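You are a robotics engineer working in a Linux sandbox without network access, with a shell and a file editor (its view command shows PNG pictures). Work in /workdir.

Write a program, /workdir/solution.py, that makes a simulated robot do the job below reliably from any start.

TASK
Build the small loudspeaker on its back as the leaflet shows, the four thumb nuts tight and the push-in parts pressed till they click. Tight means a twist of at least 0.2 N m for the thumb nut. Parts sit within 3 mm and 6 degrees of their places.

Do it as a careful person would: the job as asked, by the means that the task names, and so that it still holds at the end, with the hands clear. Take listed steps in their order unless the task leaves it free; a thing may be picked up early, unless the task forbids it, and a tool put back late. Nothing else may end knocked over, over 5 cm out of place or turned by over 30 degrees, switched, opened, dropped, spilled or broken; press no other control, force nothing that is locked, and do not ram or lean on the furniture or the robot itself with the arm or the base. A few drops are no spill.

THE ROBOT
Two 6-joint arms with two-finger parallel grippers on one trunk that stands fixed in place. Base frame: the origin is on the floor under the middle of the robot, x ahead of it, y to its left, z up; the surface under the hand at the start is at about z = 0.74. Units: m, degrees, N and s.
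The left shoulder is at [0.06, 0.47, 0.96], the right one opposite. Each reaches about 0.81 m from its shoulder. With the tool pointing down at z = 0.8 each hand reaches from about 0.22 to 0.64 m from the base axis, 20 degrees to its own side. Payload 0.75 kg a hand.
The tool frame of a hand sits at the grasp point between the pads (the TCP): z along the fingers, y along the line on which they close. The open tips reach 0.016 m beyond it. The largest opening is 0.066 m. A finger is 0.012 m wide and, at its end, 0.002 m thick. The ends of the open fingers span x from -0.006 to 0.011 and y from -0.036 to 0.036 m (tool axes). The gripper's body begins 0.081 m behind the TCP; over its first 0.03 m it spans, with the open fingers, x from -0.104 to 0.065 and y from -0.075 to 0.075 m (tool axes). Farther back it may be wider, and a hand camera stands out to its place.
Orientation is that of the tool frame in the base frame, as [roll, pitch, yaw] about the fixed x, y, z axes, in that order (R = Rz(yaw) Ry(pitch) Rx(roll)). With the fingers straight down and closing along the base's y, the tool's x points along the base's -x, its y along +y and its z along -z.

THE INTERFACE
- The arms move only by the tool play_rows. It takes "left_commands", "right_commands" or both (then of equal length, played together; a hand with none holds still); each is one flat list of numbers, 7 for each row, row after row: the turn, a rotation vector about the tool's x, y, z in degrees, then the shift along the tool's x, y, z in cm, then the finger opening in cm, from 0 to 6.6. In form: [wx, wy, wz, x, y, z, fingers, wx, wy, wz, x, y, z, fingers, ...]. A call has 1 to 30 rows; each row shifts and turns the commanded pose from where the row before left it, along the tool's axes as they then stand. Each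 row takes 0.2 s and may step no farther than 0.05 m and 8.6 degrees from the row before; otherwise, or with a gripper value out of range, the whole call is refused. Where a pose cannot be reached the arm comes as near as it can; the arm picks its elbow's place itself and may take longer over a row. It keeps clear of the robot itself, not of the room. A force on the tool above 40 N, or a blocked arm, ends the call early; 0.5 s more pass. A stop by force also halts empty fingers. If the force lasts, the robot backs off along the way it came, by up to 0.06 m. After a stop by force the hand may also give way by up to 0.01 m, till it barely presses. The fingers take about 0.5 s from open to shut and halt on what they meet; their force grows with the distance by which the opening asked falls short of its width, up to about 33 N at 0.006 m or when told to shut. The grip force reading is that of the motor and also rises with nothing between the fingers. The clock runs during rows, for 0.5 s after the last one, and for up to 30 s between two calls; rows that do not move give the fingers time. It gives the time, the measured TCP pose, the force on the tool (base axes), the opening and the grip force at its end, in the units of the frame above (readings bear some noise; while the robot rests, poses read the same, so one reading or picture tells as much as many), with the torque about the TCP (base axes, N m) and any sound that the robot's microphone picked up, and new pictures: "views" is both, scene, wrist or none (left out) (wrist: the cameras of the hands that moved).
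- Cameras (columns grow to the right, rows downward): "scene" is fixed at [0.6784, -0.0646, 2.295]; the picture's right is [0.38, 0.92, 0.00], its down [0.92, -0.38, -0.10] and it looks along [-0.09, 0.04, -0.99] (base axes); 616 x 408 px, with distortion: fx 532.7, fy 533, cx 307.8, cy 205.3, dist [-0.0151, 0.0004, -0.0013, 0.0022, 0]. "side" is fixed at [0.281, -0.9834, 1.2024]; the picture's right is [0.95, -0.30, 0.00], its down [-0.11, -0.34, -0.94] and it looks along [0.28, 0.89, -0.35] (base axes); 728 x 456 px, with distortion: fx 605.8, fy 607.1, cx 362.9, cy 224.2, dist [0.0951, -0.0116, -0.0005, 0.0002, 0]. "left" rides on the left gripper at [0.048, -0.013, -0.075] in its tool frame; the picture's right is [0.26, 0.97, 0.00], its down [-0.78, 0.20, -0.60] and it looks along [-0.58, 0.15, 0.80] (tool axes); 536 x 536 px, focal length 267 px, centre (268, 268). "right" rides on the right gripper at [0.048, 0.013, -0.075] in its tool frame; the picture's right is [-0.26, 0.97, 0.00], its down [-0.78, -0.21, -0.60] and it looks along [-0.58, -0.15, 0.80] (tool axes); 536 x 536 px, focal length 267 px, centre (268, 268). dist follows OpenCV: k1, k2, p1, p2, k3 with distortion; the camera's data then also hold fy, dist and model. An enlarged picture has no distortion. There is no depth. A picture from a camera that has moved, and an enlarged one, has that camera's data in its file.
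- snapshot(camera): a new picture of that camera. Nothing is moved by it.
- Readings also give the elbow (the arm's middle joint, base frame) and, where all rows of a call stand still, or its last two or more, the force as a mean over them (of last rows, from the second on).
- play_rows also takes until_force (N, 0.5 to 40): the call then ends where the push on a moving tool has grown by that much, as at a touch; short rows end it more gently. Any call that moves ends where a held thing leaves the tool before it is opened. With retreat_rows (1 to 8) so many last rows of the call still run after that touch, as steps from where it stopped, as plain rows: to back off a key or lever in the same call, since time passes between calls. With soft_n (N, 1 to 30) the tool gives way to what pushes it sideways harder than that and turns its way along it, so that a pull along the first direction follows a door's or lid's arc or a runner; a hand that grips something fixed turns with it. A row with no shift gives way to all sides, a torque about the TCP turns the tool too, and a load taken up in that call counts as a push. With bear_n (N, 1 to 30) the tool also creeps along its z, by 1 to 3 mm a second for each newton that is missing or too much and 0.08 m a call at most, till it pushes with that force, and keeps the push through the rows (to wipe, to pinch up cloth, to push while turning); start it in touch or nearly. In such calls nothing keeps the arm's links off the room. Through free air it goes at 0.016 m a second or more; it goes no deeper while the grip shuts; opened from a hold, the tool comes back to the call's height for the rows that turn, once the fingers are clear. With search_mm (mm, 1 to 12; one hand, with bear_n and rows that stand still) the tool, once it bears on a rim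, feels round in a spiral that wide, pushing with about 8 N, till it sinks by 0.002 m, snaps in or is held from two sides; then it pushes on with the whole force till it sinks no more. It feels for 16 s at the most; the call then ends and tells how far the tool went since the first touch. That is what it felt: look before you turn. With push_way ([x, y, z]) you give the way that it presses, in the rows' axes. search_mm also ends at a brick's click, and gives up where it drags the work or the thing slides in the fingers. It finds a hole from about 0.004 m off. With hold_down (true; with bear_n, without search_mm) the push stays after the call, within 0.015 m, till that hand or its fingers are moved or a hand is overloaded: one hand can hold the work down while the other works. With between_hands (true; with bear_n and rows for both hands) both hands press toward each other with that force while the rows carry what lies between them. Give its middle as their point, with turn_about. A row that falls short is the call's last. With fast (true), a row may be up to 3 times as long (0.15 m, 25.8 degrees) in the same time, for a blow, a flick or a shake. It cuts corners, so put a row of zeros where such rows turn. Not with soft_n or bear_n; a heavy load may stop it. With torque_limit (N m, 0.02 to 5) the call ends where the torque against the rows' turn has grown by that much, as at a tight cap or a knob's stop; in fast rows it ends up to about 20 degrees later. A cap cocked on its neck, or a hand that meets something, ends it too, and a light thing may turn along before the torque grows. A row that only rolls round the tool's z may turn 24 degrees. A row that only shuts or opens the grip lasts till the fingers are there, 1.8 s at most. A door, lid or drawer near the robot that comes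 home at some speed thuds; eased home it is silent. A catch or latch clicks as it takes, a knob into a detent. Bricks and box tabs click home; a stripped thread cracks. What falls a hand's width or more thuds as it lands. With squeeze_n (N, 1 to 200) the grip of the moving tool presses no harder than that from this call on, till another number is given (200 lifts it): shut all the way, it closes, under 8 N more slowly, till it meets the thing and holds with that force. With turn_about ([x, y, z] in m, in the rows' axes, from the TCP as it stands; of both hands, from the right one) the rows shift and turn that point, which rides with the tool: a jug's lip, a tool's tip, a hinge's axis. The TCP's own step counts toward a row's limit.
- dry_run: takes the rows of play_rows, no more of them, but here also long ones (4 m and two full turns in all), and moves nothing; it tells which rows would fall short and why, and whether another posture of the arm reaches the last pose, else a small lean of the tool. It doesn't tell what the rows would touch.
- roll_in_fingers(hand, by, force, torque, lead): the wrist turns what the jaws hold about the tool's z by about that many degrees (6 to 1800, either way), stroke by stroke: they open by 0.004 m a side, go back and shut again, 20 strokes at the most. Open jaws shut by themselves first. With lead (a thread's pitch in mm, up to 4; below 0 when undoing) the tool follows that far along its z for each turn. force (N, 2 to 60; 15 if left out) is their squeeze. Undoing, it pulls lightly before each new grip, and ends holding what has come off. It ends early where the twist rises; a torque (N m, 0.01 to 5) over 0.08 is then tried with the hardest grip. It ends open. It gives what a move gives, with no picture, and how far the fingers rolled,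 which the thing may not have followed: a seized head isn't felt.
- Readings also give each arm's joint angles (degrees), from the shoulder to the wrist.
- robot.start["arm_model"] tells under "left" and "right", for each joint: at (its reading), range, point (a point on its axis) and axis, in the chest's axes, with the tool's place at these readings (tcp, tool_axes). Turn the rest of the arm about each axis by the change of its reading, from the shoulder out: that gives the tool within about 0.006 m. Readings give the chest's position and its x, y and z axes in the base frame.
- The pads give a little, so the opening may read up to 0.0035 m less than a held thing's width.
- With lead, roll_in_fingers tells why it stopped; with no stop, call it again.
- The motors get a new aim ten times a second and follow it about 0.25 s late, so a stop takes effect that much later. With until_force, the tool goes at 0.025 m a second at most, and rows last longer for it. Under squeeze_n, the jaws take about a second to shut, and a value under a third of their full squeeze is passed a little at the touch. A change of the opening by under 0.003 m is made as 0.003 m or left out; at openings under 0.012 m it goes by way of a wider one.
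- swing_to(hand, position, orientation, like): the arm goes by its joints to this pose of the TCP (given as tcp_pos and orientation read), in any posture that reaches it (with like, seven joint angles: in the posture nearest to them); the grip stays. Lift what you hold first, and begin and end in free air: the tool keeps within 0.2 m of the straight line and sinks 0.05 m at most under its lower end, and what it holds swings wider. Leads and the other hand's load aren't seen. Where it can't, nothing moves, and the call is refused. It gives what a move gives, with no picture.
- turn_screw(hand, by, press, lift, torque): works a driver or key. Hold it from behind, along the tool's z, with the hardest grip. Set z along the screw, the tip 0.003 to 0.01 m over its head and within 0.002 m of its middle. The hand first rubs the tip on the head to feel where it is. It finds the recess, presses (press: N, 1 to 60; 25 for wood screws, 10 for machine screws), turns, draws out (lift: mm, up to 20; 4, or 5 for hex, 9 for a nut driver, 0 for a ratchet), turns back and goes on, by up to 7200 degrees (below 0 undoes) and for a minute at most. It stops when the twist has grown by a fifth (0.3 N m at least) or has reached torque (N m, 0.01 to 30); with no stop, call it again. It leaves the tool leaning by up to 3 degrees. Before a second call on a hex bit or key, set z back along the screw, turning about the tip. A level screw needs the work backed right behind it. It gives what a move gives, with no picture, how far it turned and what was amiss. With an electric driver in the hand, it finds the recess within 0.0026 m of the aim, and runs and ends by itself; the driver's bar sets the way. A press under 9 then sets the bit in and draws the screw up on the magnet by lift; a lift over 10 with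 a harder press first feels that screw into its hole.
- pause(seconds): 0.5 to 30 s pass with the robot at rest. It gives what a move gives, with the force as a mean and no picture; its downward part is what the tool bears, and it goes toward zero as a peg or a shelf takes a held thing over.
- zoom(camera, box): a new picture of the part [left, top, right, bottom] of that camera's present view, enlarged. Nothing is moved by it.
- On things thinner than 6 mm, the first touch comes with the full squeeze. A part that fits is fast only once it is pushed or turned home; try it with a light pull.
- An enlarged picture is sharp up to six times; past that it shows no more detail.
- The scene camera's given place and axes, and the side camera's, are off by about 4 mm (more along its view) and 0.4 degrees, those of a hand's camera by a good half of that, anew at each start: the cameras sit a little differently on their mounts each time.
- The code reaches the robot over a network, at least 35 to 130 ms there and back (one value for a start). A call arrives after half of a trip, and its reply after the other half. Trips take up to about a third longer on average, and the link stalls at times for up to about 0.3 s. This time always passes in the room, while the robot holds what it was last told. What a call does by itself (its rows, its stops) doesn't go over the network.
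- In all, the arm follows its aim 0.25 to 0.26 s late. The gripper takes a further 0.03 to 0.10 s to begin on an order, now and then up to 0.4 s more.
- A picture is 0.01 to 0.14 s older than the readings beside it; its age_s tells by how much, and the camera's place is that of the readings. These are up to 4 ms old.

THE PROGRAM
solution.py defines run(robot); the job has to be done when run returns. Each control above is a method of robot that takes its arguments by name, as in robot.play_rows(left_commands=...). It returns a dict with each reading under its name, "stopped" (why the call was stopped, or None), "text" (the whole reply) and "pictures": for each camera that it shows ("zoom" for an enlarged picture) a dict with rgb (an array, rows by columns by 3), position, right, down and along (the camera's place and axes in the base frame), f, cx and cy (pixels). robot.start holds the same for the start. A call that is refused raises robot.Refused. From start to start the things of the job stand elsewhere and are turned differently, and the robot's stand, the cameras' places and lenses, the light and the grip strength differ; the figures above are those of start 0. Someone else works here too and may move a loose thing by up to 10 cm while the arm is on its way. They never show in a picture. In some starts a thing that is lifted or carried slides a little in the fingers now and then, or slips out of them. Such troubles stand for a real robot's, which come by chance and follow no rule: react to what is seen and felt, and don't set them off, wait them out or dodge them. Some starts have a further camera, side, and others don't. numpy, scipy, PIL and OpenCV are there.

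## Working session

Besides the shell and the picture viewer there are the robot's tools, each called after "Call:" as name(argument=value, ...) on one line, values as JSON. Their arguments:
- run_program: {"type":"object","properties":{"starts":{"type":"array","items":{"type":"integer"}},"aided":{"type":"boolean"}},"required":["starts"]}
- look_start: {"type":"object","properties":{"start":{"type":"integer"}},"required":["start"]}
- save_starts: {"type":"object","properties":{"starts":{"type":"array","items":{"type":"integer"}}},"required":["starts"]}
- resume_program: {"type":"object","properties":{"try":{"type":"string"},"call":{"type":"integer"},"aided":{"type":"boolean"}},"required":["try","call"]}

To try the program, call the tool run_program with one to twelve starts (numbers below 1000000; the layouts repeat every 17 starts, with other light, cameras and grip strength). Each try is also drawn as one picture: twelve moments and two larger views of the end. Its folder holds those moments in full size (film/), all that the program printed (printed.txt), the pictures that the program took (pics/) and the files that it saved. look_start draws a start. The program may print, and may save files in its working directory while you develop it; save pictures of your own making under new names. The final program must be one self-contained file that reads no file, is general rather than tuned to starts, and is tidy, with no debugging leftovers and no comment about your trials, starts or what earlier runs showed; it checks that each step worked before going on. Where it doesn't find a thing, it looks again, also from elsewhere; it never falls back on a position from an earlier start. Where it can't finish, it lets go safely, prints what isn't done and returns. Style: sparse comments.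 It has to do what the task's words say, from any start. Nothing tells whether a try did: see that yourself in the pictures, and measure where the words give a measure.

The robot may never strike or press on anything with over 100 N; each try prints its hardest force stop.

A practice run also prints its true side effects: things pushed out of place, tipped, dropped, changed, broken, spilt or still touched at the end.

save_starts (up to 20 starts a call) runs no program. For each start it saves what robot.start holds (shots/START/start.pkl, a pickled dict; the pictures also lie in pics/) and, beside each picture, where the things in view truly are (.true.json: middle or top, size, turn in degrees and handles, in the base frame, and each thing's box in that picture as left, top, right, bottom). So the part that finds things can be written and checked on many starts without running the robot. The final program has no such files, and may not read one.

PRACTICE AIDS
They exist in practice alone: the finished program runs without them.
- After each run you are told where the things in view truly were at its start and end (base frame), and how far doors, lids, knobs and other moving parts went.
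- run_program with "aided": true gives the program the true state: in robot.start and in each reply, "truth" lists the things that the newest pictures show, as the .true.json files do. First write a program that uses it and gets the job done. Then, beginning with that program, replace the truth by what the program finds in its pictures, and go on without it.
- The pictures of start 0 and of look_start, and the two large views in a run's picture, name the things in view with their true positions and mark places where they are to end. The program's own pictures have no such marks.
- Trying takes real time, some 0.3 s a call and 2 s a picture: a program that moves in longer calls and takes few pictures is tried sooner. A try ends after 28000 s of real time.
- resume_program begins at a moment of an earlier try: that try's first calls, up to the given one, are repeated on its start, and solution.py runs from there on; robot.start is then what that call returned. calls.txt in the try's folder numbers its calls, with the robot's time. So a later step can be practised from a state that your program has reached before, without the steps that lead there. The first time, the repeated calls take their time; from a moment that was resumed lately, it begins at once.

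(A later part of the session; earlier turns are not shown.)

```bash
cd /workdir && cat src/e_kin.py src/g_plan.py && cat t45.py
```

```text
# ---------------------------------------------------------------- arm kinematics

SHOULDER = {"left": np.array([0.06, 0.47, 0.96]), "right": np.array([0.06, -0.47, 0.96])}
UPPER, FORE, WRIST = np.array([0.06, 0.0, 0.3]), 0.3, 0.1997
AXES = (EZ, EY, EY, EX, EY, EX)
HAND_AXES = np.array([[0.0, 0, 1], [0, 1, 0], [-1, 0, 0]])
LIMITS = np.radians([[-150, -60, -60, -100, 15, -166], [150, 68, 70, 100, 120, 166]])


def forward(side, q):
    """Tool pose and its Jacobian for joint angles q (the elbow reads 0 at a right angle)."""
    p, R, points, axes = SHOULDER[side], np.eye(3), [], []
    for angle, axis, link in zip(q, AXES, (0 * EX, UPPER, FORE * EX, 0 * EX, WRIST * EX, 0 * EX)):
        points.append(p)
        axes.append(R @ axis)
        R = R @ turn(axis * angle)
        p = p + R @ link
    return pose(p, R @ HAND_AXES), np.c_[np.cross(axes, p - np.array(points)), axes].T


def inverse(side, T):
    """Joint angles for a tool pose, with the arm stretched toward it if it is too far."""
    w = T[:3, 3] - WRIST * T[:3, 2] - SHOULDER[side]
    upper, far = norm(UPPER), norm(w)
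    lift = np.arccos(np.clip((upper ** 2 + far ** 2 - FORE ** 2) / (2 * upper * far), -1, 1))
    bend = np.arccos(np.clip((far ** 2 - upper ** 2 - FORE ** 2) / (2 * upper * FORE), -1, 1))
    slope = np.arctan2(w[2], norm(w[:2])) + lift
    heading, shoulder = bearing(w), np.arctan2(UPPER[2], UPPER[0]) - slope
    M = (turn(EZ * heading) @ turn(EY * (bend - slope))).T @ T[:3, :3] @ HAND_AXES.T
    return np.array([heading, shoulder, bend - slope - shoulder, np.arctan2(M[1, 0], -M[2, 0]),
                     np.arccos(np.clip(M[0, 0], -1, 1)), np.arctan2(M[0, 1], M[0, 2])])



# ---------------------------------------------------------------- planning

ROOM = np.array([[0.21, -0.52], [0.68, 0.56]])
CELL = 0.004
TILTS = np.radians([0, -10, 10, -20, 20, -28, 28, -35, 35, -41, 41, -47, 47])
REGRASP = 1.6
GYRATION = 0.085  # the mean lever of the table's friction on the cabinet


class Grasp:
    """An arm, a grip, and the tool's pose in the part's frame before and after the fingers shut."""

    def __init__(self, arm, grip, taking, tool, tilt, cost):
        self.arm, self.grip, self.taking, self.tool, self.tilt, self.cost = arm, grip, taking, tool, tilt, cost


def cheapest(options, surcharge, tries=400, slack=0.0):
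    """Of (cost, option) pairs the best, or one within slack of it, with a surcharge that is slow to work out."""
    best = (np.inf, None)
    for cost, option in sorted(options, key=lambda o: o[0])[:tries]:
        if cost + slack >= best[0]:
            break
        best = min(best, (cost + surcharge(option), option), key=lambda o: o[0])
    return best


def glide(start, goal, share):
    """The cabinet's pose on its way over the table, clear of the robot's stand."""
    step = offset(goal, start) * share
    T = nudged(start, step * (1, 1, 0, 0, 0, 1))
    return shifted(T, EX * max(0, STAND[0] + 0.02 - apply(T, CLOUDS["cabinet"])[:, 0].min()))


def cramped(cabinet):
    """Whether the cabinet is so near the robot's stand that the baffle might come down on that."""
    return cabinet.footprint[:, 0].min() < STAND[0] + 0.003


class Bench:
    """What lies where, and how the hands can get at it."""

    def __init__(self, arms):
        self.arms, self.parts, self.reserved = arms, [], []
        self.clutter, self.unseen = np.zeros((0, 2)), None

    def of_kind(self, kind):
        return [p for p in self.parts if p.kind == kind]

    def loose(self, kind=None):
        return [p for p in self.parts if not p.fitted and p.kind != "cabinet" and kind in (None, p.kind)]

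    def missing(self, kind):
        return max(0, STOCK[kind][0] - len(self.of_kind(kind)))

    def others(self, view, *skip):
        """The bodies that may hide the first of these parts."""
        box = view.project(apply(skip[0].pose, skip[0].cloud))[0]
        seen = [(p, view.project(apply(p.pose, p.cloud))[0]) for p in self.parts if p not in skip]
        return [(p.shape, p.pose) for p, uv in seen if (uv.min(0) < box.max(0)).all() and (uv.max(0) > box.min(0)).all()]

    def clearance(self, X, skip):
        room = [0.06, np.maximum(X[:, 0] - STAND[0], X[:, 2] - STAND[1]).min()]
        for part in self.parts:
            near = X[np.linalg.norm(X - part.place, axis=1) < np.linalg.norm(part.cloud, axis=1).max() + 0.06]
            if part not in skip and len(near):
                room.append(part.shape.distance(apply(inv(part.pose), near)))
        return min(room)

    def crowding(self, T, opening, skip, least=0.002):
        X = apply(T, hand_cloud(opening))
        room = min(self.clearance(X, skip), X[:len(BODY), 2].min() - TABLE - 0.006)
        cost = (max(0, 0.016 - room) / 0.01) ** 2 + (max(0, 0.007 - room) / 0.003) ** 2
        return np.inf if room < least else cost + max(0, X[:, 1].max() - 0.61) * 30

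    def grasps(self, part, arms):
        """All grasps within the arms' range, with a cost that leaves out how crowded they are."""
        found, up = [], part.pose[:3, 2] if part.upright else EZ
        across = unit(np.cross(EZ, part.pose[:3, 2]))
        floor = TABLE if part.seat is None else apply(part.pose, part.cloud)[:, 2].min() + 0.001
        for grip in GRIPS[part.kind] if part.upright else GRIPS_LYING.get(part.kind, ()):
            if part.upright:
                headings = range(0, 180, 15) if grip.heading is None else [grip.heading]
                lines = [part.pose[:3, :3] @ level(a * DEG) for a in headings]
            else:
                lines = [np.cross(across, EZ) if grip.heading == AXIAL else across]
            point = apply(part.pose, grip.point)
            for line, sign, tilt in itertools.product(lines, (-1, 1), TILTS[np.abs(TILTS) <= grip.lean]):
                y, z = sign * line, turn(line * tilt) @ -up
                R = np.c_[np.cross(y, z), y, z]
                T = pose(point - R @ PAD, R)
                T = shifted(T, EZ * max(0, floor + 0.002 - apply(T, FINGER_CLOUD)[:, 2].min()))
                for arm, twist in itertools.product(arms, grip.skews):
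                    taking = inv(part.pose) @ pose(point, turn(EZ * twist)) @ shifted(T, -point)
                    cost = arm.strain(part.pose @ taking, WEIGHT.get(part.kind, 0)) + abs(tilt) + grip.penalty + 3 * abs(twist)
                    if cost < np.inf:
                        found.append(Grasp(arm, grip, taking, inv(part.pose) @ T, tilt, cost))
        return found

    def grasp_crowding(self, part, grasp, least=0.002):
        return self.crowding(part.pose @ grasp.taking, grasp.grip.opening, [part], least)

    def varied_grasps(self, part):
        """The best few grasps for each arm and tilt."""
        every, chosen = sorted(self.grasps(part, self.arms), key=lambda g: g.cost), []
        for arm, tilt in itertools.product(self.arms, set(np.abs(TILTS))):
            alike = [g for g in every if g.arm is arm and abs(g.tilt) == tilt][:24]
            for grasp in alike:
                grasp.cost += self.grasp_crowding(part, grasp)
            chosen += sorted((g for g in alike if g.cost < np.inf), key=lambda g: g.cost)[:4]
        return chosen

    def seat_for(self, part, grasp, work, seat):
        """The cost of seating a part with this grasp, and its pose in the cabinet's frame."""
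        def options():
            yaws = np.arange(0, 360, 15) if part.round else (0, 180) if part.kind == "block" else (0,)
            if part.kind == "nut":
                yaws = [grasp.arm.joints(work @ pose(seat) @ grasp.tool)[5] / DEG + STROKE - 5]
            for yaw in yaws:
                S = pose(seat, turn(EZ * yaw * DEG))
                T = work @ S @ grasp.tool
                outward = (S @ grasp.tool)[:2, 0] @ seat[:2] / 0.1
                high = shifted(T, EZ * (FIRST_TOUCH[part.kind] * MM - seat[2] + 0.008))
                yield grasp.arm.strain(high) + 0.4 * (1.3 - outward), S

        skip = [part, *self.of_kind("baffle")]
        return cheapest(options(), lambda S: min(2, 0.3 * self.crowding(work @ S @ grasp.tool, grasp.grip.opening, skip)))

    def direct(self, part, work, seat):
        """A grasp with which an arm can both take the part and seat it, or None; less choosy after each move."""
        if not part.upright:
            return None
        least, lean = 0.002 if part.visited or part.seat is not None else 0.006, 0.4 * (len(part.visited) > 2)
        grasps = self.grasps(part, self.fitters(part.kind, work, seat))
        options = [(g.cost, g) for g in grasps if g.grip.penalty == 0 and abs(g.tilt) <= lean * (part.kind == "baffle")]
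        return cheapest(options, lambda g: self.grasp_crowding(part, g, least) + self.seat_for(part, g, work, seat)[0])[1]

    def fitters(self, kind, work, seat):
        reach = {arm: arm.radius(apply(work, seat + GRIPS[kind][0].point)) for arm in self.arms}
        return [arm for arm in self.arms if reach[arm] < max(0.578, min(reach.values()) + 1e-6)]

    def free_room(self, skip):
        """Gives a function that tells how far points on the table are from the nearest thing but these."""
        def cells(p):
            return np.round((p[..., :2] - ROOM[0] + 0.1) / CELL).astype(np.int32)

        free = np.ones(cells(ROOM[1] + 0.1)[::-1], np.uint8)
        for part in self.parts:
            if part not in skip:
                corners = cells(part.footprint)
                cv2.fillConvexPoly(free, corners, 0)
                cv2.polylines(free, [corners], True, 0, 9 if part.kind == "cabinet" else 1)
        at = cells(self.clutter)
        at = at[((at >= 0) & (at < free.shape[::-1])).all(1)]
        free[at[:, 1], at[:, 0]] = 0
        if self.unseen is not None and skip[0].kind != "baffle":
            cv2.fillConvexPoly(free, cells(self.unseen), 0)
        for area in self.reserved:
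            cv2.fillConvexPoly(free, cells(area), 0)
            cv2.polylines(free, [cells(area)], True, 0, 9)
        distance = cv2.distanceTransform(free, cv2.DIST_L2, 5) * CELL

        def room(p):
            at = np.clip(cells(p), 0, np.array(free.shape[::-1]) - 1)
            inside = ((p[..., :2] > ROOM[0]) & (p[..., :2] < ROOM[1])).all(-1)
            return distance[at[..., 1], at[..., 0]] * inside

        return room

    def work_left(self, p, axis, fitters):
        """How much more handling a part needs that rests at p with its axis pointing this way."""
        def fetch(r):
            near = (np.clip(r - 0.51, 0, None) / 0.07) ** 2 + (np.clip(0.33 - r, 0, None) / 0.05) ** 2
            return np.where(r < 0.565, near, REGRASP * (1 + (r > 0.67)) + 6 * (r - 0.5))

        if axis[2] > 0.9:
            return np.min([fetch(arm.radius(p)) for arm in fitters], axis=0)
        return REGRASP + np.min([fetch(arm.radius(p + 0.17 * axis)) + 0.5 * REGRASP * (arm not in fitters)
                                 + (unit((arm.shoulder - p)[..., :2]) @ axis[:2]) ** 2 for arm in self.arms], axis=0)

    def relay(self, part, fitters):
        """A grasp and a resting pose on the table from which the part is easier to fit; None if there is none.

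        The baffle may be given a place that has to be cleared first.
        """
        movable = [p for p in self.loose() if part.kind == "baffle" and p is not part]
        grasps, room, bare = self.varied_grasps(part), self.free_room([part]), self.free_room([part, *movable])
        spots = np.array([(x, y, 0) for x in np.arange(0.23, 0.66, 0.015) for y in np.arange(-0.5, 0.55, 0.015)])
        stood = pose(EZ * TABLE, turn_onto(part.pose[:3, 2], EZ) @ part.pose[:3, :3])
        options, now = [], self.work_left(part.place, part.pose[:3, 2], fitters)
        lying = shifted(part.pose, np.r_[-part.place[:2], TABLE - apply(part.pose, part.cloud)[:, 2].min()])
        for rest, yaw in itertools.product([stood] + [lying] * (not part.upright), np.radians(np.arange(0, 360, 20))):
            rest = flat_pose(0, 0, 0, yaw) @ rest
            rim = outline_of(apply(rest, part.cloud))
            rim = np.vstack([rim * k + np.roll(rim, 1, axis=0) * (1 - k) for k in np.arange(0, 1, 0.06)])
            footprint = np.unique(np.round(np.vstack([rim * k for k in (1, 0.7, 0.4, 0.1)]) / CELL), axis=0) * CELL
            gap = room(spots[:, None, :2] + footprint).min(1)
            covered = sum((np.abs((p.place - spots) @ rest[:3, :2]) < part.cloud[:, :2].max(0) + p.cloud[:, :2].max() + 0.016)
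                          .all(1) for p in movable) * (gap <= 0.012)
            if movable:
                gap = np.where(covered, bare(spots[:, None, :2] + footprint).min(1), gap)
            left = self.work_left(spots, rest[:3, 2], fitters)
            tried = sum(np.linalg.norm((spots - p)[:, :2], axis=1) < 0.04 for p in part.visited)
            cost = (np.where(gap > 0.012, (np.clip(0.045 - gap, 0, None) / 0.03) ** 2, np.inf) + REGRASP * covered + tried
                    + left + 1.5 * (left > REGRASP) + 5 * (left > max(now - 1, 0.8))
                    + np.linalg.norm((spots - part.place)[:, :2], axis=1))
            for grasp in grasps:
                T = rest @ grasp.tool
                wrist = spots + T[:3, 3] - WRIST * T[:3, 2] - grasp.arm.shoulder
                far = np.linalg.norm(wrist, axis=1)
                total = cost + np.where((far < 0.594) & (far > 0.3), (np.clip(far - 0.56, 0, None) / 0.05) ** 2, np.inf)
                if T[2, 2] < -0.55:
                    for k in np.argsort(total)[:24:3]:
                        options.append((total[k] + grasp.cost, (grasp, shifted(rest, spots[k]))))

        def next_grasp(rest):
            moved = Part(part.kind, rest)
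            if moved.upright:
                last = self.work_left(moved.place, EZ, fitters) < REGRASP
                useful = [g for g in self.grasps(moved, fitters if last else self.arms) if g.grip.penalty == last * g.tilt == 0]
            else:
                useful = [g for g in self.grasps(moved, self.arms) if g.tool[2, 2] < -0.55]
            crowding = cheapest([(g.cost, g) for g in useful],
                                lambda g: self.crowding(rest @ g.taking, g.grip.opening, [part]), 12)[0]
            return min(3, 0.3 * crowding)

        def surcharge(option):
            grasp, rest = option
            cost = grasp.arm.strain(rest @ grasp.tool, WEIGHT.get(part.kind, 0))
            if cost < np.inf:
                cost += self.crowding(rest @ grasp.tool, grasp.grip.opening, [part])
            if cost < np.inf:
                key = rest.round(3).tobytes()
                onward[key] = onward[key] if key in onward else next_grasp(rest)
                cost += onward[key]
            return cost

        onward = {}
        return cheapest(options, surcharge, 1500, 0.35)[1]

    def site(self, cabinet, inertia):
        """Where the cabinet should stand so that the hands reach all its seats from straight above."""
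        def reach_cost(arm, p):
            r = arm.radius(p)
            return np.inf if r > 0.572 else (max(0, r - 0.53) / 0.05) ** 2

        owners = {kind: [min(self.arms, key=lambda arm: arm.radius(p.place)) for p in self.loose(kind)] for kind in GRIPS}

        def fitting_cost(T):
            total = 0
            for kind, seat in SEATS:
                handover = 5 * REGRASP if kind == "baffle" else REGRASP
                point = apply(T, np.array(seat) * MM + GRIPS[kind][0].point)
                total += min(reach_cost(arm, point) + handover * np.mean([o is not arm for o in owners[kind]] or [0])
                             for arm in self.arms)
            return total

        staying = 30 * max(0, cabinet.place[0] - STAND[0] - 0.11) + 20 * cramped(cabinet) - inertia
        options = [(fitting_cost(cabinet.pose) + staying, cabinet.pose)]
        for yaw, y in itertools.product(np.radians([90, 270]), np.arange(-0.2, 0.2, 0.01)):
            T = flat_pose(0, y, TABLE, yaw)
            T = shifted(T, EX * (STAND[0] + 0.025 - apply(T, cabinet.cloud)[:, 0].min()))
            options.append((fitting_cost(T) + 1.5 * abs(offset(T, cabinet.pose)[5]), T))

        def surcharge(T):
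            return sum(10 if p.kind == "baffle" else 0.7 * REGRASP for p in self.in_the_way(self.swept(cabinet, T)))

        return cheapest(options, surcharge)[1]

    def swept(self, cabinet, goal):
        way = [apply(glide(cabinet.pose, goal, k), cabinet.cloud) for k in np.linspace(0, 1, 7)]
        return outline_of(np.vstack([*way, apply(goal, cabinet.cloud * (1.09, 1.15, 1))]))

    def in_the_way(self, area):
        return [part for part in self.loose()
                if max(cv2.pointPolygonTest(area, p.tolist(), True) for p in part.footprint) > -0.012]

    def haul(self, cabinet, goal):
        """The grasp on a wall that takes the cabinet farthest toward its site, and the poses on that way."""
        way = [glide(cabinet.pose, goal, k) for k in np.linspace(0, 1, 11)]
        (dx, dy, *_, angle), options = offset(goal, cabinet.pose), []
        for grasp in self.grasps(cabinet, self.arms):
            strains = list(itertools.takewhile(np.isfinite, (grasp.arm.strain(T @ grasp.tool) for T in way)))
            x, y, _ = way[5][:3, :3] @ grasp.grip.point
            wrench = abs(GYRATION ** 2 * angle - x * dy + y * dx) / norm([dx, dy, GYRATION * angle])
            if len(strains) > 1:
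                cost = grasp.cost + 1.5 * max(strains) + 0.6 * (len(way) - len(strains)) + 6 * wrench
                options.append((cost, (grasp, way[:len(strains)])))
        return cheapest(options, lambda o: max(self.crowding(T @ o[0].tool, 0.03, [cabinet]) for T in o[1][::2]))[1]
"""how far out can each kind be fetched?"""
exec(open('t37.py').read().split("if __name__")[0])
log=lambda *a:None
R=FakeRobot(1); j=Job(R); B=j.bench
cab=Part('cabinet',flat_pose(.30,.02,TABLE,90*DEG)); j.cabinet=cab
for kind in sys.argv[1:]:
  for r in (.72,.735,.745,.755):
    out=[]
    for yaw in range(0,180 if kind=='vent' else 90,15 if kind!='vent' else 22):
        p=SHOULDER['left']+level(-38*DEG)*r
        if kind=='vent': T=flat_pose(p[0],p[1],TABLE+.0148,yaw*DEG)@pose(R=turn(EY*85*DEG))@pose((0,0,-.0257))
        else: T=flat_pose(p[0],p[1],TABLE,yaw*DEG)
        part=Part(kind,T); B.parts=[cab,part]; plan=B.relay(part,j.arms)
        out.append('-' if plan is None else '%s%.0f/%.0f'%(plan[0].arm.side[0],plan[0].tilt/DEG,norm(turn_of(plan[0].taking[:3,:3].T@plan[0].tool[:3,:3]))/DEG))
        if part.round and kind!='vent': break
    print(kind,r,out,flush=True)
```

```bash
cd /workdir && cat src/f_arm.py src/c_parts.py
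```

```text
# ---------------------------------------------------------------- moving the arms

STILL = [0] * 6


class Arm:
    """One arm. Its methods take and give true poses; the errors of its readings are in offsets and mount."""

    # Every descent starts with the joints set off like this, so that their friction always acts the same way.
    PRELOAD = np.radians([0.6, 0, -2.2, 1.2, 2.2, 1.5])
    # How far the command leads the joints while they rise or the wrist rolls; the shoulder's is per metre of reach.
    RISING, ROLLING = np.radians([0, -5.6, -0.7, 0, 0.25, 0]), np.radians([0, -2.3, -0.45, 0, 0.1, 0])
    GIVE = np.radians([0, 0.42, 0.4, 0, 0.8, 0])  # of each joint, per N m

    def __init__(self, robot, side, sounds):
        self.robot, self.side, self.shoulder, self.sounds = robot, side, SHOULDER[side], sounds
        self.opening, self.parked, self.snags = 0.066, False, 0
        self.load = self.lost = self.hold = self.taken = self.grasp = self.origin = None
        self.hear(robot.start)
        self.command = self.reading
        self.mount = inv(self.reading) @ camera_pose(robot.start["pictures"][side])
        self.stated_mount = self.mount  #D
        self.offsets, self.lead = np.zeros(6), np.radians([-0.1, -0.3, 0.1, -0.1, -0.3, -0.2])

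    def hear(self, reply):
        """Takes in a reply; tells whether the call ended early."""
        turned = Rotation.from_euler("xyz", reply[self.side + "_orientation"], degrees=True)
        self.reading = pose(reply[self.side + "_tcp_pos"], turned.as_matrix())
        self.gap, self.twist = reply[self.side + "_finger_gap"], -reply[self.side + "_ft_torque"][2]
        self.sounds += re.findall("click|snap|pop", " ".join(re.findall("heard.*", reply["text"].lower())))
        log_call(self, reply)  #D
        stopped = bool(reply["stopped"]) or "now the measured one" in reply["text"]
        if stopped:
            self.command = self.reading
        if self.load and self.opening == 0 and self.gap < self.grasp.grip.width - 0.009:
            self.load, self.lost = None, self.load
            self.lost.pose = self.pose @ self.hold
            raise Trouble(f"the {self.lost.kind} slipped out of the fingers")
        return stopped

    @property
    def pose(self):
        return forward(self.side, inverse(self.side, self.reading) + self.offsets)[0]

    @property
    def weight(self):
        return WEIGHT.get(self.load.kind, 0) if self.load else 0

    def joints(self, T):
        return inverse(self.side, T) - self.offsets

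    def sag(self, q):
        return self.GIVE * forward(self.side, q)[1][2] * self.weight

    def radius(self, p):
        return np.linalg.norm((p - self.shoulder)[..., :2], axis=-1)

    def strain(self, T, weight=0):
        """How awkward a tool pose is for this arm; infinite where it is out of range."""
        q = self.joints(T)
        if (q < LIMITS[0]).any() or (q > LIMITS[1]).any() or self.radius(T[:3, 3] - WRIST * T[:3, 2]) < 0.25:
            return np.inf
        q = q / DEG
        stretch = (min(0, q[2] + 35) / 35) ** 2 + weight * (min(0, q[2] + 25) / 60) ** 2
        return stretch + (q[3] / 90) ** 2 + (max(0, abs(q[5]) - 110) / 100) ** 2

    def drawn_in(self, T):
        """The pose itself, or one nearer to the shoulder where it is too far."""
        w = T[:3, 3] - WRIST * T[:3, 2] - self.shoulder
        excess = norm(w[:2]) - np.sqrt((0.596 - 0.002 * self.weight) ** 2 - w[2] ** 2)
        return shifted(T, -level(bearing(w)) * max(excess, 0))

    def rows_to(self, goal, step):
        spin, shift = turn_of(self.command[:3, :3].T @ goal[:3, :3]), goal[:3, 3] - self.command[:3, 3]
        n = int(max(norm(shift) / step, norm(spin) / min(8 * DEG, 5 * step))) + 1
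        rows = [[*spin / n / DEG, *shift / n * 100 @ self.command[:3, :3] @ turn(spin * k / n)] for k in range(n)]
        self.command = goal
        return rows

    def pace(self):
        """The longest row: far out and under load, the drag of faster joints reads as a large force."""
        return 0.006 if self.weight and self.radius(self.command[:3, 3]) > 0.62 else 0.05

    def play(self, *legs):
        """Moves the commanded pose through legs of (pose, metres a row)."""
        rows = [row for goal, step in legs for row in self.rows_to(goal, min(step, self.pace()))]
        for first in range(0, len(rows), 30):
            if self.send(rows[first:first + 30]):
                raise Stopped(f"the {self.side} arm was stopped")

    def send(self, rows, **options):
        flat = [float(x) for row in rows for x in (*row, self.opening * 100)]
        return self.hear(self.robot.play_rows(**{self.side + "_commands": flat}, **options))

    def set_fingers(self, opening, squeeze=200):
        self.opening = float(np.clip(opening, 0, 0.066))
        self.send([STILL], squeeze_n=squeeze)

    def aim(self, T, lead=None):
        """The command that brings the tool to a pose, by default at the end of a descent."""
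        q = self.joints(T)
        lead = self.lead if lead is None else lead * (1, self.radius(T[:3, 3]), 1, 1, 1, 1)
        return forward(self.side, q + lead + self.sag(q))[0]

    def swing(self, T, lead=np.zeros(6)):
        goal, sign = self.aim(T, lead), -1 if self.side == "left" else 1
        like = np.insert(inverse(self.side, goal) / DEG * (sign, 1, 1, sign, 1, sign) + (0, 0, 90, 0, 0, 0), 2, 0)
        angles = Rotation.from_matrix(goal[:3, :3]).as_euler("xyz", degrees=True)
        self.parked = False
        try:
            reply = self.robot.swing_to(hand=self.side, position=goal[:3, 3].tolist(),
                                        orientation=angles.tolist(), like=like.tolist())
        except self.robot.Refused:
            log("REFUSED", (inverse(self.side, self.command) / DEG).round(0), (inverse(self.side, goal) / DEG).round(0), self.command[:3, 3], goal[:3, 3])  #D
            return self.creep(goal)
        self.command = goal
        if self.hear(reply):
            log("SWING STOPPED")  #D
            self.creep(goal)

    def creep(self, goal):
        way = np.linspace(inverse(self.side, self.command), inverse(self.side, goal), 9)
        self.play(*((forward(self.side, q)[0], 0.02) for q in way[1:]))

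    def rise(self, height):
        """Lifts the tool straight up; the first leg only takes up the joints' friction."""
        if height > 0.002:
            here, step = self.pose, 0.012 if self.weight else 0.02
            top = self.drawn_in(shifted(here, EZ * (height + 0.003)))
            self.play((self.aim(here, self.RISING), 0.03), (self.aim(top, self.RISING), step))
            missing = top[2, 3] - self.pose[2, 3]
            log("rise", *mmdeg(offset(self.pose, top)))  #D
            if missing > 0.007:
                self.play((self.drawn_in(shifted(self.command, EZ * missing)), step))

    def unstretch(self):
        """Slides a heavy load inward where the arm is too far out to lift it."""
        here = self.pose
        excess = max(self.radius(here[:3, 3]) - 0.68 + 0.007 * self.weight, 0.03 * (self.joints(here)[2] < -47 * DEG))
        if self.weight and excess > 0.005:
            inward = -level(bearing(here[:3, 3] - self.shoulder))
            self.play((self.aim(shifted(here, inward * excess), self.RISING / 2), 0.004))

    def descend(self, T, run=0.015, learning=0.8):
        """Comes down to a pose from above, and learns by how much the joints trail."""
        goal, height = self.aim(T), run + 0.09 * self.radius(T[:3, 3]) ** 2 + 0.003 * self.weight
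        top = forward(self.side, inverse(self.side, self.drawn_in(shifted(goal, EZ * height))) + self.PRELOAD)[0]
        self.play((top, 0.03), (shifted(goal, EZ * 0.014), 0.012), (goal, 0.006))
        miss, q = offset(self.pose, T), inverse(self.side, self.reading)
        trail = np.clip(inverse(self.side, self.command) - q - self.sag(q), -3 * DEG, 3 * DEG)
        self.lead = self.lead + learning * (trail - self.lead)
        log("descend miss", *mmdeg(miss), "lead", (self.lead / DEG).round(1))  #D
        return miss

    def pressing(self):
        """The way in which the command has to go for the soft arm to press straight down."""
        return unit(-EZ - 0.28 * level(bearing(self.reading[:3, 3] - self.shoulder)))

    def lower(self, depth, beyond=0.0):
        """Goes straight down toward a touch, and then presses."""
        low = shifted(self.command, -EZ * max(depth, 0))
        try:
            self.play((low, 0.004), (shifted(low, self.pressing() * beyond), 0.004))
        except Stopped:
            self.swing(self.pose)

    def wiggle(self, size, twist):
        """Swivels the hand from the wrist in a widening spiral, turning it to and fro as well."""
        middle, wrist = self.command, pose(-EZ * WRIST)
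        swivels = [np.array([size / WRIST * np.cos(k), size / WRIST * np.sin(k), twist * np.sin(0.62 * k)])
                   * (0.4 + 0.6 * k / 20) for k in range(21)]
        self.play(*((middle @ wrist @ pose(R=turn(v)) @ inv(wrist), 0.03) for v in swivels), (middle, 0.03))

    def bear(self, force, rows, **options):
        """Presses with a force, then lets the push off."""
        way = self.pressing()
        self.command = shifted(self.reading, way * force * 0.0015)
        self.send([STILL] * rows, bear_n=force, push_way=(way @ self.reading[:3, :3]).tolist(), **options)
        self.swing(self.pose)

    @property
    def wrist_angle(self):
        return inverse(self.side, self.reading)[5] / DEG

    def roll(self, angle, step, start=None, about=0.0, **options):
        """Turns the last joint to this angle, about a line between the pads; tells whether the twist ended it."""
        rows = [STILL] + ([] if start is None else self.rows_to(start, 0.04))
        by, axis = angle - inverse(self.side, self.command)[5] / DEG, pose(EX * about)
        n = min(int(max(abs(by) / step, abs(by * DEG * about) / 0.0015)) + 1, 30 - len(rows))
        self.command = self.command @ axis @ flat_pose(0, 0, 0, by * DEG) @ inv(axis)
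        return self.send(rows + [[0, 0, by / n, 0, 0, 0]] * n, turn_about=[float(about), 0, 0], **options)

    def upright_at(self, point, angle, about=0.0):
        """The tool pointing down, with its last joint at this angle and the line between its pads through a point."""
        R = turn(EZ * (bearing(point - self.shoulder) - angle * DEG - self.offsets[5])) @ DOWN
        return pose(point - R[:, 0] * about, R)

    def look(self):
        view = View(self.robot.snapshot(camera=self.side)["pictures"][self.side])
        self.place_view(view)
        return view

    def place_view(self, view):
        view.arm, view.camera, view.fingers = self, self.pose @ self.mount, [(fingers_shape(self.gap), self.pose)]


class Calibration:
    """A Kalman filter over both arms' joint offsets and camera mounts, the scene camera and the work."""

    SLOTS = {"left": (slice(0, 6), slice(6, 12)), "right": (slice(12, 18), slice(18, 24))}
    SCENE, WORK = slice(24, 30), slice(30, 36)

    def __init__(self, arms):
        self.arms, self.scene, self.work = arms, np.zeros(6), np.eye(4)
        arm = [np.diag(np.square(np.radians([1.5, 1, 1, 3, 1.5, 3]))), spread(2, 2, 2.5, 0.25, 0.25, 0.25)]
        self.cov = block_diag(*arm, *arm, spread(4, 4, 8, 0.4, 0.4, 0.4), spread(0, 0, 0.3, 0.05, 0.05, 0))

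    def loosen(self, shift, twist):
        self.cov[self.WORK, self.WORK] += spread(shift, shift, 0, 0, 0, twist)

    def sensitivity(self, view, point):
        """How a thing at this point seems to move in a view with each of the errors."""
        H, from_camera = np.zeros((6, len(self.cov))), carry(point - view.camera[:3, 3])
        if view.arm is None:
            H[:, self.SCENE] = -from_camera
        else:
            tool, J = forward(view.arm.side, inverse(view.arm.side, view.arm.pose))
            joints, mount = self.SLOTS[view.arm.side]
            H[:, joints], H[:, mount] = -carry(point - tool[:3, 3]) @ J, -from_camera @ both(tool[:3, :3])
        return H

    def doubt(self, view, point):
        H = self.sensitivity(view, point)
        return H @ self.cov @ H.T

    def learn(self, view, fit, T, H, S):
        """Corrects the errors by the fit of a thing that was expected at T; gives its pose in the corrected view."""
        gain = self.cov @ H.T
        change = gain @ np.linalg.solve(S, offset(fit.pose, T))
        self.cov += np.diag((0.04 * change) ** 2) - gain @ np.linalg.solve(np.eye(6) + fit.info @ S, fit.info) @ gain.T
        self.cov = (self.cov + self.cov.T) / 2
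        seen = inv(view.camera) @ fit.pose
        for arm in self.arms:
            joints, mount = self.SLOTS[arm.side]
            arm.offsets, arm.mount = arm.offsets + change[joints], nudged(arm.mount, change[mount])
        self.scene, self.work = self.scene + change[self.SCENE], nudged(self.work, change[self.WORK])
        if view.arm is None:
            view.camera = nudged(view.camera, change[self.SCENE])
        else:
            view.arm.place_view(view)
            log("offsets", view.arm.side, (view.arm.offsets / DEG).round(1), mmdeg(offset(view.arm.mount, view.arm.stated_mount))[0])  #D
        return view.camera @ seen

    def see_work(self, view, shape, others, doubts, least):
        """Seeks the work ever farther (mm, degrees) from where it was; a far fit has to be clearly the better one."""
        H = self.sensitivity(view, self.work[:3, 3])
        H[:, self.WORK] = np.eye(6)
        sag = 0.6 * view.arm.weight if view.arm else 0
        S, best = H @ self.cov @ H.T + spread(0.8, 0.8, 0.8 + sag, 0.25, 0.25, 0.25), None
        for shift, twist in doubts:
            if least < 0.82:
                loose = spread(shift, shift, 0, 0, 0, twist)
                fit = view.find(shape, self.work, S + loose, others)
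                best = (fit, loose) if fit.quality > least else best
                least = max(least, 0.6, fit.quality + 0.1)
        if best is not None:
            self.cov[self.WORK, self.WORK] += best[1]
            return self.learn(view, best[0], self.work, H, S + best[1])

    def see_fingers(self, views):
        """Finds the camera's mount by the fingers, which alone are dark in all of these views."""
        view, arm = views[-1], views[-1].arm
        view.rgb, view.fingers = np.max([other.rgb for other in views], axis=0), []
        H = self.sensitivity(view, arm.pose[:3, 3])
        H[:, self.SLOTS[arm.side][0]] = 0
        S = H @ self.cov @ H.T + spread(0.3, 0.2, 0.3, 0.05, 0.05, 0.05)
        fit = view.find(fingers_shape(arm.gap, False), arm.pose, S, (), 0.95)
        if fit.quality > 0.85:
            self.learn(view, fit, arm.pose, H, S)

WOOD, PLY, WALNUT, SLATE = (185, 140, 85), (175, 132, 80), (85, 58, 48), (72, 70, 75)
STEEL, BRASS, SHADED, COPPER, RED = (215, 210, 200), (205, 145, 25), (90, 62, 20), (150, 70, 25), (185, 52, 38)
GREEN, YELLOW, WHITE, FOAM = (55, 110, 62), (220, 170, 45), (225, 208, 185), (165, 150, 132)
BLACK, DARK, CONE, ALLOY, MIRROR = (55, 51, 49), (22, 20, 17), (138, 143, 124), (190, 182, 170), (170, 135, 88)
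CORNERS = list(itertools.product((-1, 1), repeat=2))
STUDS = [(114 * i, 64 * j) for i, j in CORNERS]
RIM, FACE = 72, 84


def cabinet_shape():
    s = Shape().box((0, 0), (237, 137), (0, 10.3), PLY)
    for k in (-1, 1):
        s.box((0, 74.2 * k), (260, 11.6), (0, RIM), WALNUT).box((124.2 * k, 0), (11.6, 136.8), (0, RIM), WALNUT)
        s.box((28.5 * k - 50, 0), (3.5, 98.5), (10.3, 15.8), PLY)
    for k in (-1, 0, 1):
        s.box((-50, 47.5 * k), (53.5, 3.5), (10.3, 15.8), PLY)
    for i, j in CORNERS:
        s.box((111.4 * i, 61.4 * j), (14, 14), (10.3, 71.6), PLY)
        s.lathe((114 * i, 64 * j), (2.4, 71.6, STEEL), (2.4, 90, STEEL), (0, 91, None))
        s.lathe((72 + 28 * i, 19.3 * j), (4.5, 10.3, WHITE), (4.5, 17, WHITE), (0, 17, None))
        if j < 0:
            s.lathe((72 + 28 * i, -19.3), (2.2, 17, WHITE), (2.2, 24.4, WHITE), (0, 24.4, None))
    return s


def covered_shape():
    """The cabinet as it looks under the baffle: of one colour with the baffle's sides, and dark within."""
    s = Shape().box((0, 0), (260, 160), (0, RIM - 0.1), SLATE).box((0, 0), (236, 136), (RIM - 1, RIM), DARK)
    for stud in STUDS:
        s.lathe(stud, (2.4, 71.6, STEEL), (2.4, 90, STEEL), (0, 91, None))
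    return s


SHAPES = {
    "cabinet": cabinet_shape(),
    "covered": covered_shape(),
    "baffle": Shape()
    .box((0, 0), (260, 160), (0, 12), SLATE,
         [(x, y, 3.6) for x, y in STUDS] + [(-50, 0, 45.1), (58, 0, 18.7), (30, 50, 13.5), (30, -50, 13.5)])
    .lathe((108, 0), (4.8, 12, STEEL), (4.8, 14.2, STEEL), (2.4, 14.2, STEEL), (2.4, 24, STEEL), (0, 24, None)),
    "board": Shape()
    .box((0, 0), (72, 55), (0, 2.5), GREEN, [(28, -19, 3), (-28, -19, 3)])
    .box((27, 9), (7.9, 24), (2.5, 9.4), WHITE)
    .lathe((-27, 12), (5.4, 2.5, YELLOW), (5.4, 14.3, YELLOW), (0, 14.3, None))
    .lathe((0, 0), (16, 2.5, BLACK), (16, 4.7, BLACK), (14.7, 4.7, COPPER), (14.7, 23, BLACK), (16, 23, BLACK),
           (16, 25, BLACK), (0, 25, None)),
    "block": Shape().box((0, 0), (49.4, 40.4), (0, 23.7), FOAM),
    "nut": Shape().lathe((0, 0), (9, 0, SHADED), (9, 4.5, SHADED), (13.05, 4.5, BRASS), (12.8, 14, BRASS),
                         (3.25, 14, BLACK), (3.25, 0, None)),
    "woofer": Shape().lathe((0, 0), (30, 0, BLACK), (30, 14, BLACK), (44, 44.5, BLACK), (54, 44.5, BLACK),
                            (54, 48.5, BLACK), (41, 48.5, DARK), (34.1, 46.3, CONE), (10.8, 40, COPPER),
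                            (10.8, 61, COPPER), (7, 68, COPPER), (0, 71, None)),
    "tweeter": Shape().lathe((0, 0), (18.2, 0, MIRROR), (18.2, 30, ALLOY), (24.7, 30, ALLOY), (24.7, 30.5, ALLOY),
                             (22.5, 32, ALLOY), (10.6, 27, BLACK), (0, 28.7, None)),
    "vent": Shape().lathe((0, 0), (10, 0, RED), (11.9, 0, RED), (13.1, 1.8, RED), (13.1, 42.3, RED), (17, 42.3, RED),
                          (17, 51.4, RED), (13.9, 51.4, (90, 20, 12)), (10, 0, None)),
    "knob": Shape().lathe((0, 0), (8.6, 0, (95, 78, 60)), (7.9, 10.9, WHITE), (7.6, 19, WHITE), (0, 19, None)),
}


def fingers_shape(gap, whole=True):
    s = Shape()
    for k in (-1, 1):
        tip, middle, knee, root = ((z, xs, k * (gap / 2 / MM + np.array(ys))) for z, xs, ys in FINGER)
        s.wedge(tip, middle)
        if whole:
            s.wedge(middle, knee).wedge(knee, root)
    return s


FINGER = [(15.2, (-1, 8.6), (0, 2.3)), (-20, (-13.6, 15.8), (3.4, 17.3)), (-44, (-22, 24), (5.3, 29)),
          (-81, (-25, 29), (7, 33))]
CLOUDS = {kind: np.vstack([shape.outline(EZ, lambda _: 0.015)[0], np.reshape(shape.lines, (-1, 3))])
          for kind, shape in SHAPES.items()}
BODY = np.array([p for xs, ys, zs in [((-25, 0, 30), range(-75, 76, 15), (-81,)),
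                                      ((45, 65), (-25, -8, 8, 25), (-66, -85, -105)),
                                      ((-45, -65, -88, -110), (-24, 0, 24), (-100, -125))]
                 for p in itertools.product(xs, ys, zs)]) * MM
FINGER_CLOUD = fingers_shape(0).outline(EZ, lambda _: 0.009)[0]


def hand_cloud(gap):
    return np.vstack([BODY, FINGER_CLOUD + np.sign(FINGER_CLOUD[:, 1:2] + 1e-9) * EY * gap / 2])


class Grip:
    """Where the pads meet a part (mm) and the heading along which they close (None: any; AXIAL: along z).

    A grip with a penalty serves only to move the part nearer, not to fit it.
    """

    def __init__(self, point, heading, width, squeeze=200, penalty=0.0, spare=20, lean=50, skews=()):
        self.point, self.heading, self.width = np.array(point) * MM, heading, width * MM
        self.opening, self.squeeze, self.penalty = min(width + spare, 66) * MM, squeeze, penalty
        self.lean, self.skews = lean * DEG, np.radians([0, *skews, *(-a for a in skews)])


AXIAL = "axial"
PAD, TIP = np.array([3, 0, 8.5]) * MM, np.array([3, 0, 15.2]) * MM
GRIPS = {
    "cabinet": [*(Grip((x, 74.2 * k, 56), 90, 11.6, spare=26, lean=30) for x in (-70, 0, 70) for k in (-1, 1)),
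                *(Grip((124.2 * k, 0, 56), 0, 11.6, spare=26, lean=30) for k in (-1, 1))],
    "board": [*(Grip((0, 0, 16), heading, 29.4) for heading in (90, 70, 110)), Grip((0, 0, 24), None, 32, 25, 0.7)],
    "block": [Grip((0, 0, 18.5), 0, 49.4, 20), Grip((0, 0, 15), 90, 40.4, 20, 0.1, spare=26, skews=(18, 34))],
    "baffle": [Grip((17.2, 0, 7), 0, 44.2, spare=16, lean=21),
               *(Grip((3.3, 33.3 * k, 7), 32 * k, 35.8, 200, 1, spare=12, lean=21) for k in (-1, 1)),
               *(Grip((-50, 62.5 * k, 7), 90, 35, 200, 2) for k in (-1, 1)),
               *(Grip((30, 71.7 * k, 7), 90, 16.5, 200, 2.2, spare=12, lean=29) for k in (-1, 1)),
               Grip((103.4, 0, 7), 0, 53.3, 200, 2.4, lean=36), Grip((-112.5, 0, 7), 0, 35, 200, 2.6)],
    "nut": [Grip((0, 0, 10), None, 26, 25)],
    "woofer": [Grip((0, 0, 53), None, 21.6)],
    "tweeter": [Grip((0, 0, 30), None, 50)],
    "vent": [Grip((0, 0, 51), None, 34)],
    "knob": [Grip((0, 0, 14), None, 16.2)],
}
GRIPS_LYING = {
    "vent": [Grip((0, 0, 47), None, 34), Grip((0, 0, 27), None, 26.2, 25, 1.5, skews=(22, 36)),
             Grip((0, 0, 25.7), AXIAL, 51.4, 25, 2)],
    "nut": [Grip((0, 0, 10.5), None, 25, skews=(15,)), Grip((0, 0, 7), AXIAL, 14, 25, 1, skews=(15,))],
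    "knob": [Grip((0, 0, 10), None, 16.2, skews=(22,)), Grip((0, 0, 9.5), AXIAL, 19, 25, 1, skews=(18,))],
}
# In the leaflet's order: where each part's foot goes, in the cabinet's frame (mm).
SEATS = [("board", (72, 0, 17)), ("block", (-50, -23.75, 10.3)), ("block", (-50, 23.75, 10.3)),
         ("baffle", (0, 0, RIM)), *(("nut", (*STUDS[k], FACE)) for k in (0, 3, 1, 2)),
         ("tweeter", (58, 0, FACE - 21.5)), ("woofer", (-50, 0, FACE - 44.5)),
         ("vent", (30, -50, FACE - 42.3)), ("vent", (30, 50, FACE - 42.3)), ("knob", (108, 0, FACE + 2.2))]
# Height of each part's foot when it first meets the work (mm).
FIRST_TOUCH = {"board": 24.4, "block": 15.8, "baffle": 91, "nut": 91, "tweeter": FACE, "woofer": FACE - 36,
               "vent": FACE, "knob": RIM + 24}
WEIGHT = {"baffle": 3.7, "woofer": 7.0}
# The parts that click in: height of the face that the fingertips may press on, and their opening for it (mm).
PUSH_IN = {"board": (25, 0), "tweeter": (31.5, 42), "woofer": (70, 0), "vent": (51.4, 28.5), "knob": (19, 0)}
# Degrees by which a part is turned to and fro to find its seat.
TWIST = {"board": 4, "block": 4, "baffle": 1.5}
# Degrees by which a seated part may seem to lean.
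SLANT = {"board": 3.5, "block": 5.5, "baffle": 2.8}
# The wrist's range for a stroke on a nut, how far a nut surely runs free and how far in all (degrees).
STROKE, FREE_RUN, THREAD = 157, 1800, 2180
AXIS = 0.0


class Part:
    """A part and its pose; one that is in or on the cabinet also has a seat, its pose in the cabinet's frame."""

    def __init__(self, kind, T, seat=None):
        self.kind, self.pose, self.shape, self.cloud = kind, T, SHAPES[kind], CLOUDS[kind]
        self.seat, self.fitted, self.visited = seat, False, []

    @property
    def place(self):
        return self.pose[:3, 3]

    @property
    def upright(self):
        return self.pose[2, 2] > 0.7

    @property
    def round(self):
        return not self.shape.boxes

    @property
    def slant(self):
        return SLANT.get(self.kind, 9) * DEG

    @property
    def footprint(self):
        return outline_of(apply(self.pose, self.cloud))

    def begun(self, seat):
        """Whether it lies in this seat, or is a nut on its stud or a push-in part in its hole."""
        if self.seat is None:
            return False
        miss, rim = self.miss(self.seat, pose(seat)), FIRST_TOUCH[self.kind] * MM - seat[2]
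        height = rim + 0.002 if self.kind == "nut" else rim - 0.002 if self.kind in PUSH_IN else 0.002
        return norm(miss[:2]) < 0.003 and miss[2] < height and norm(miss[3:5]) < 1.2 * self.slant

    def miss(self, T, place):
        """How far a pose is off a place, at the part's top, which is seen best."""
        top = pose(EZ * GRIPS[self.kind][0].point[2])
        return offset(T @ top, place @ top)
```

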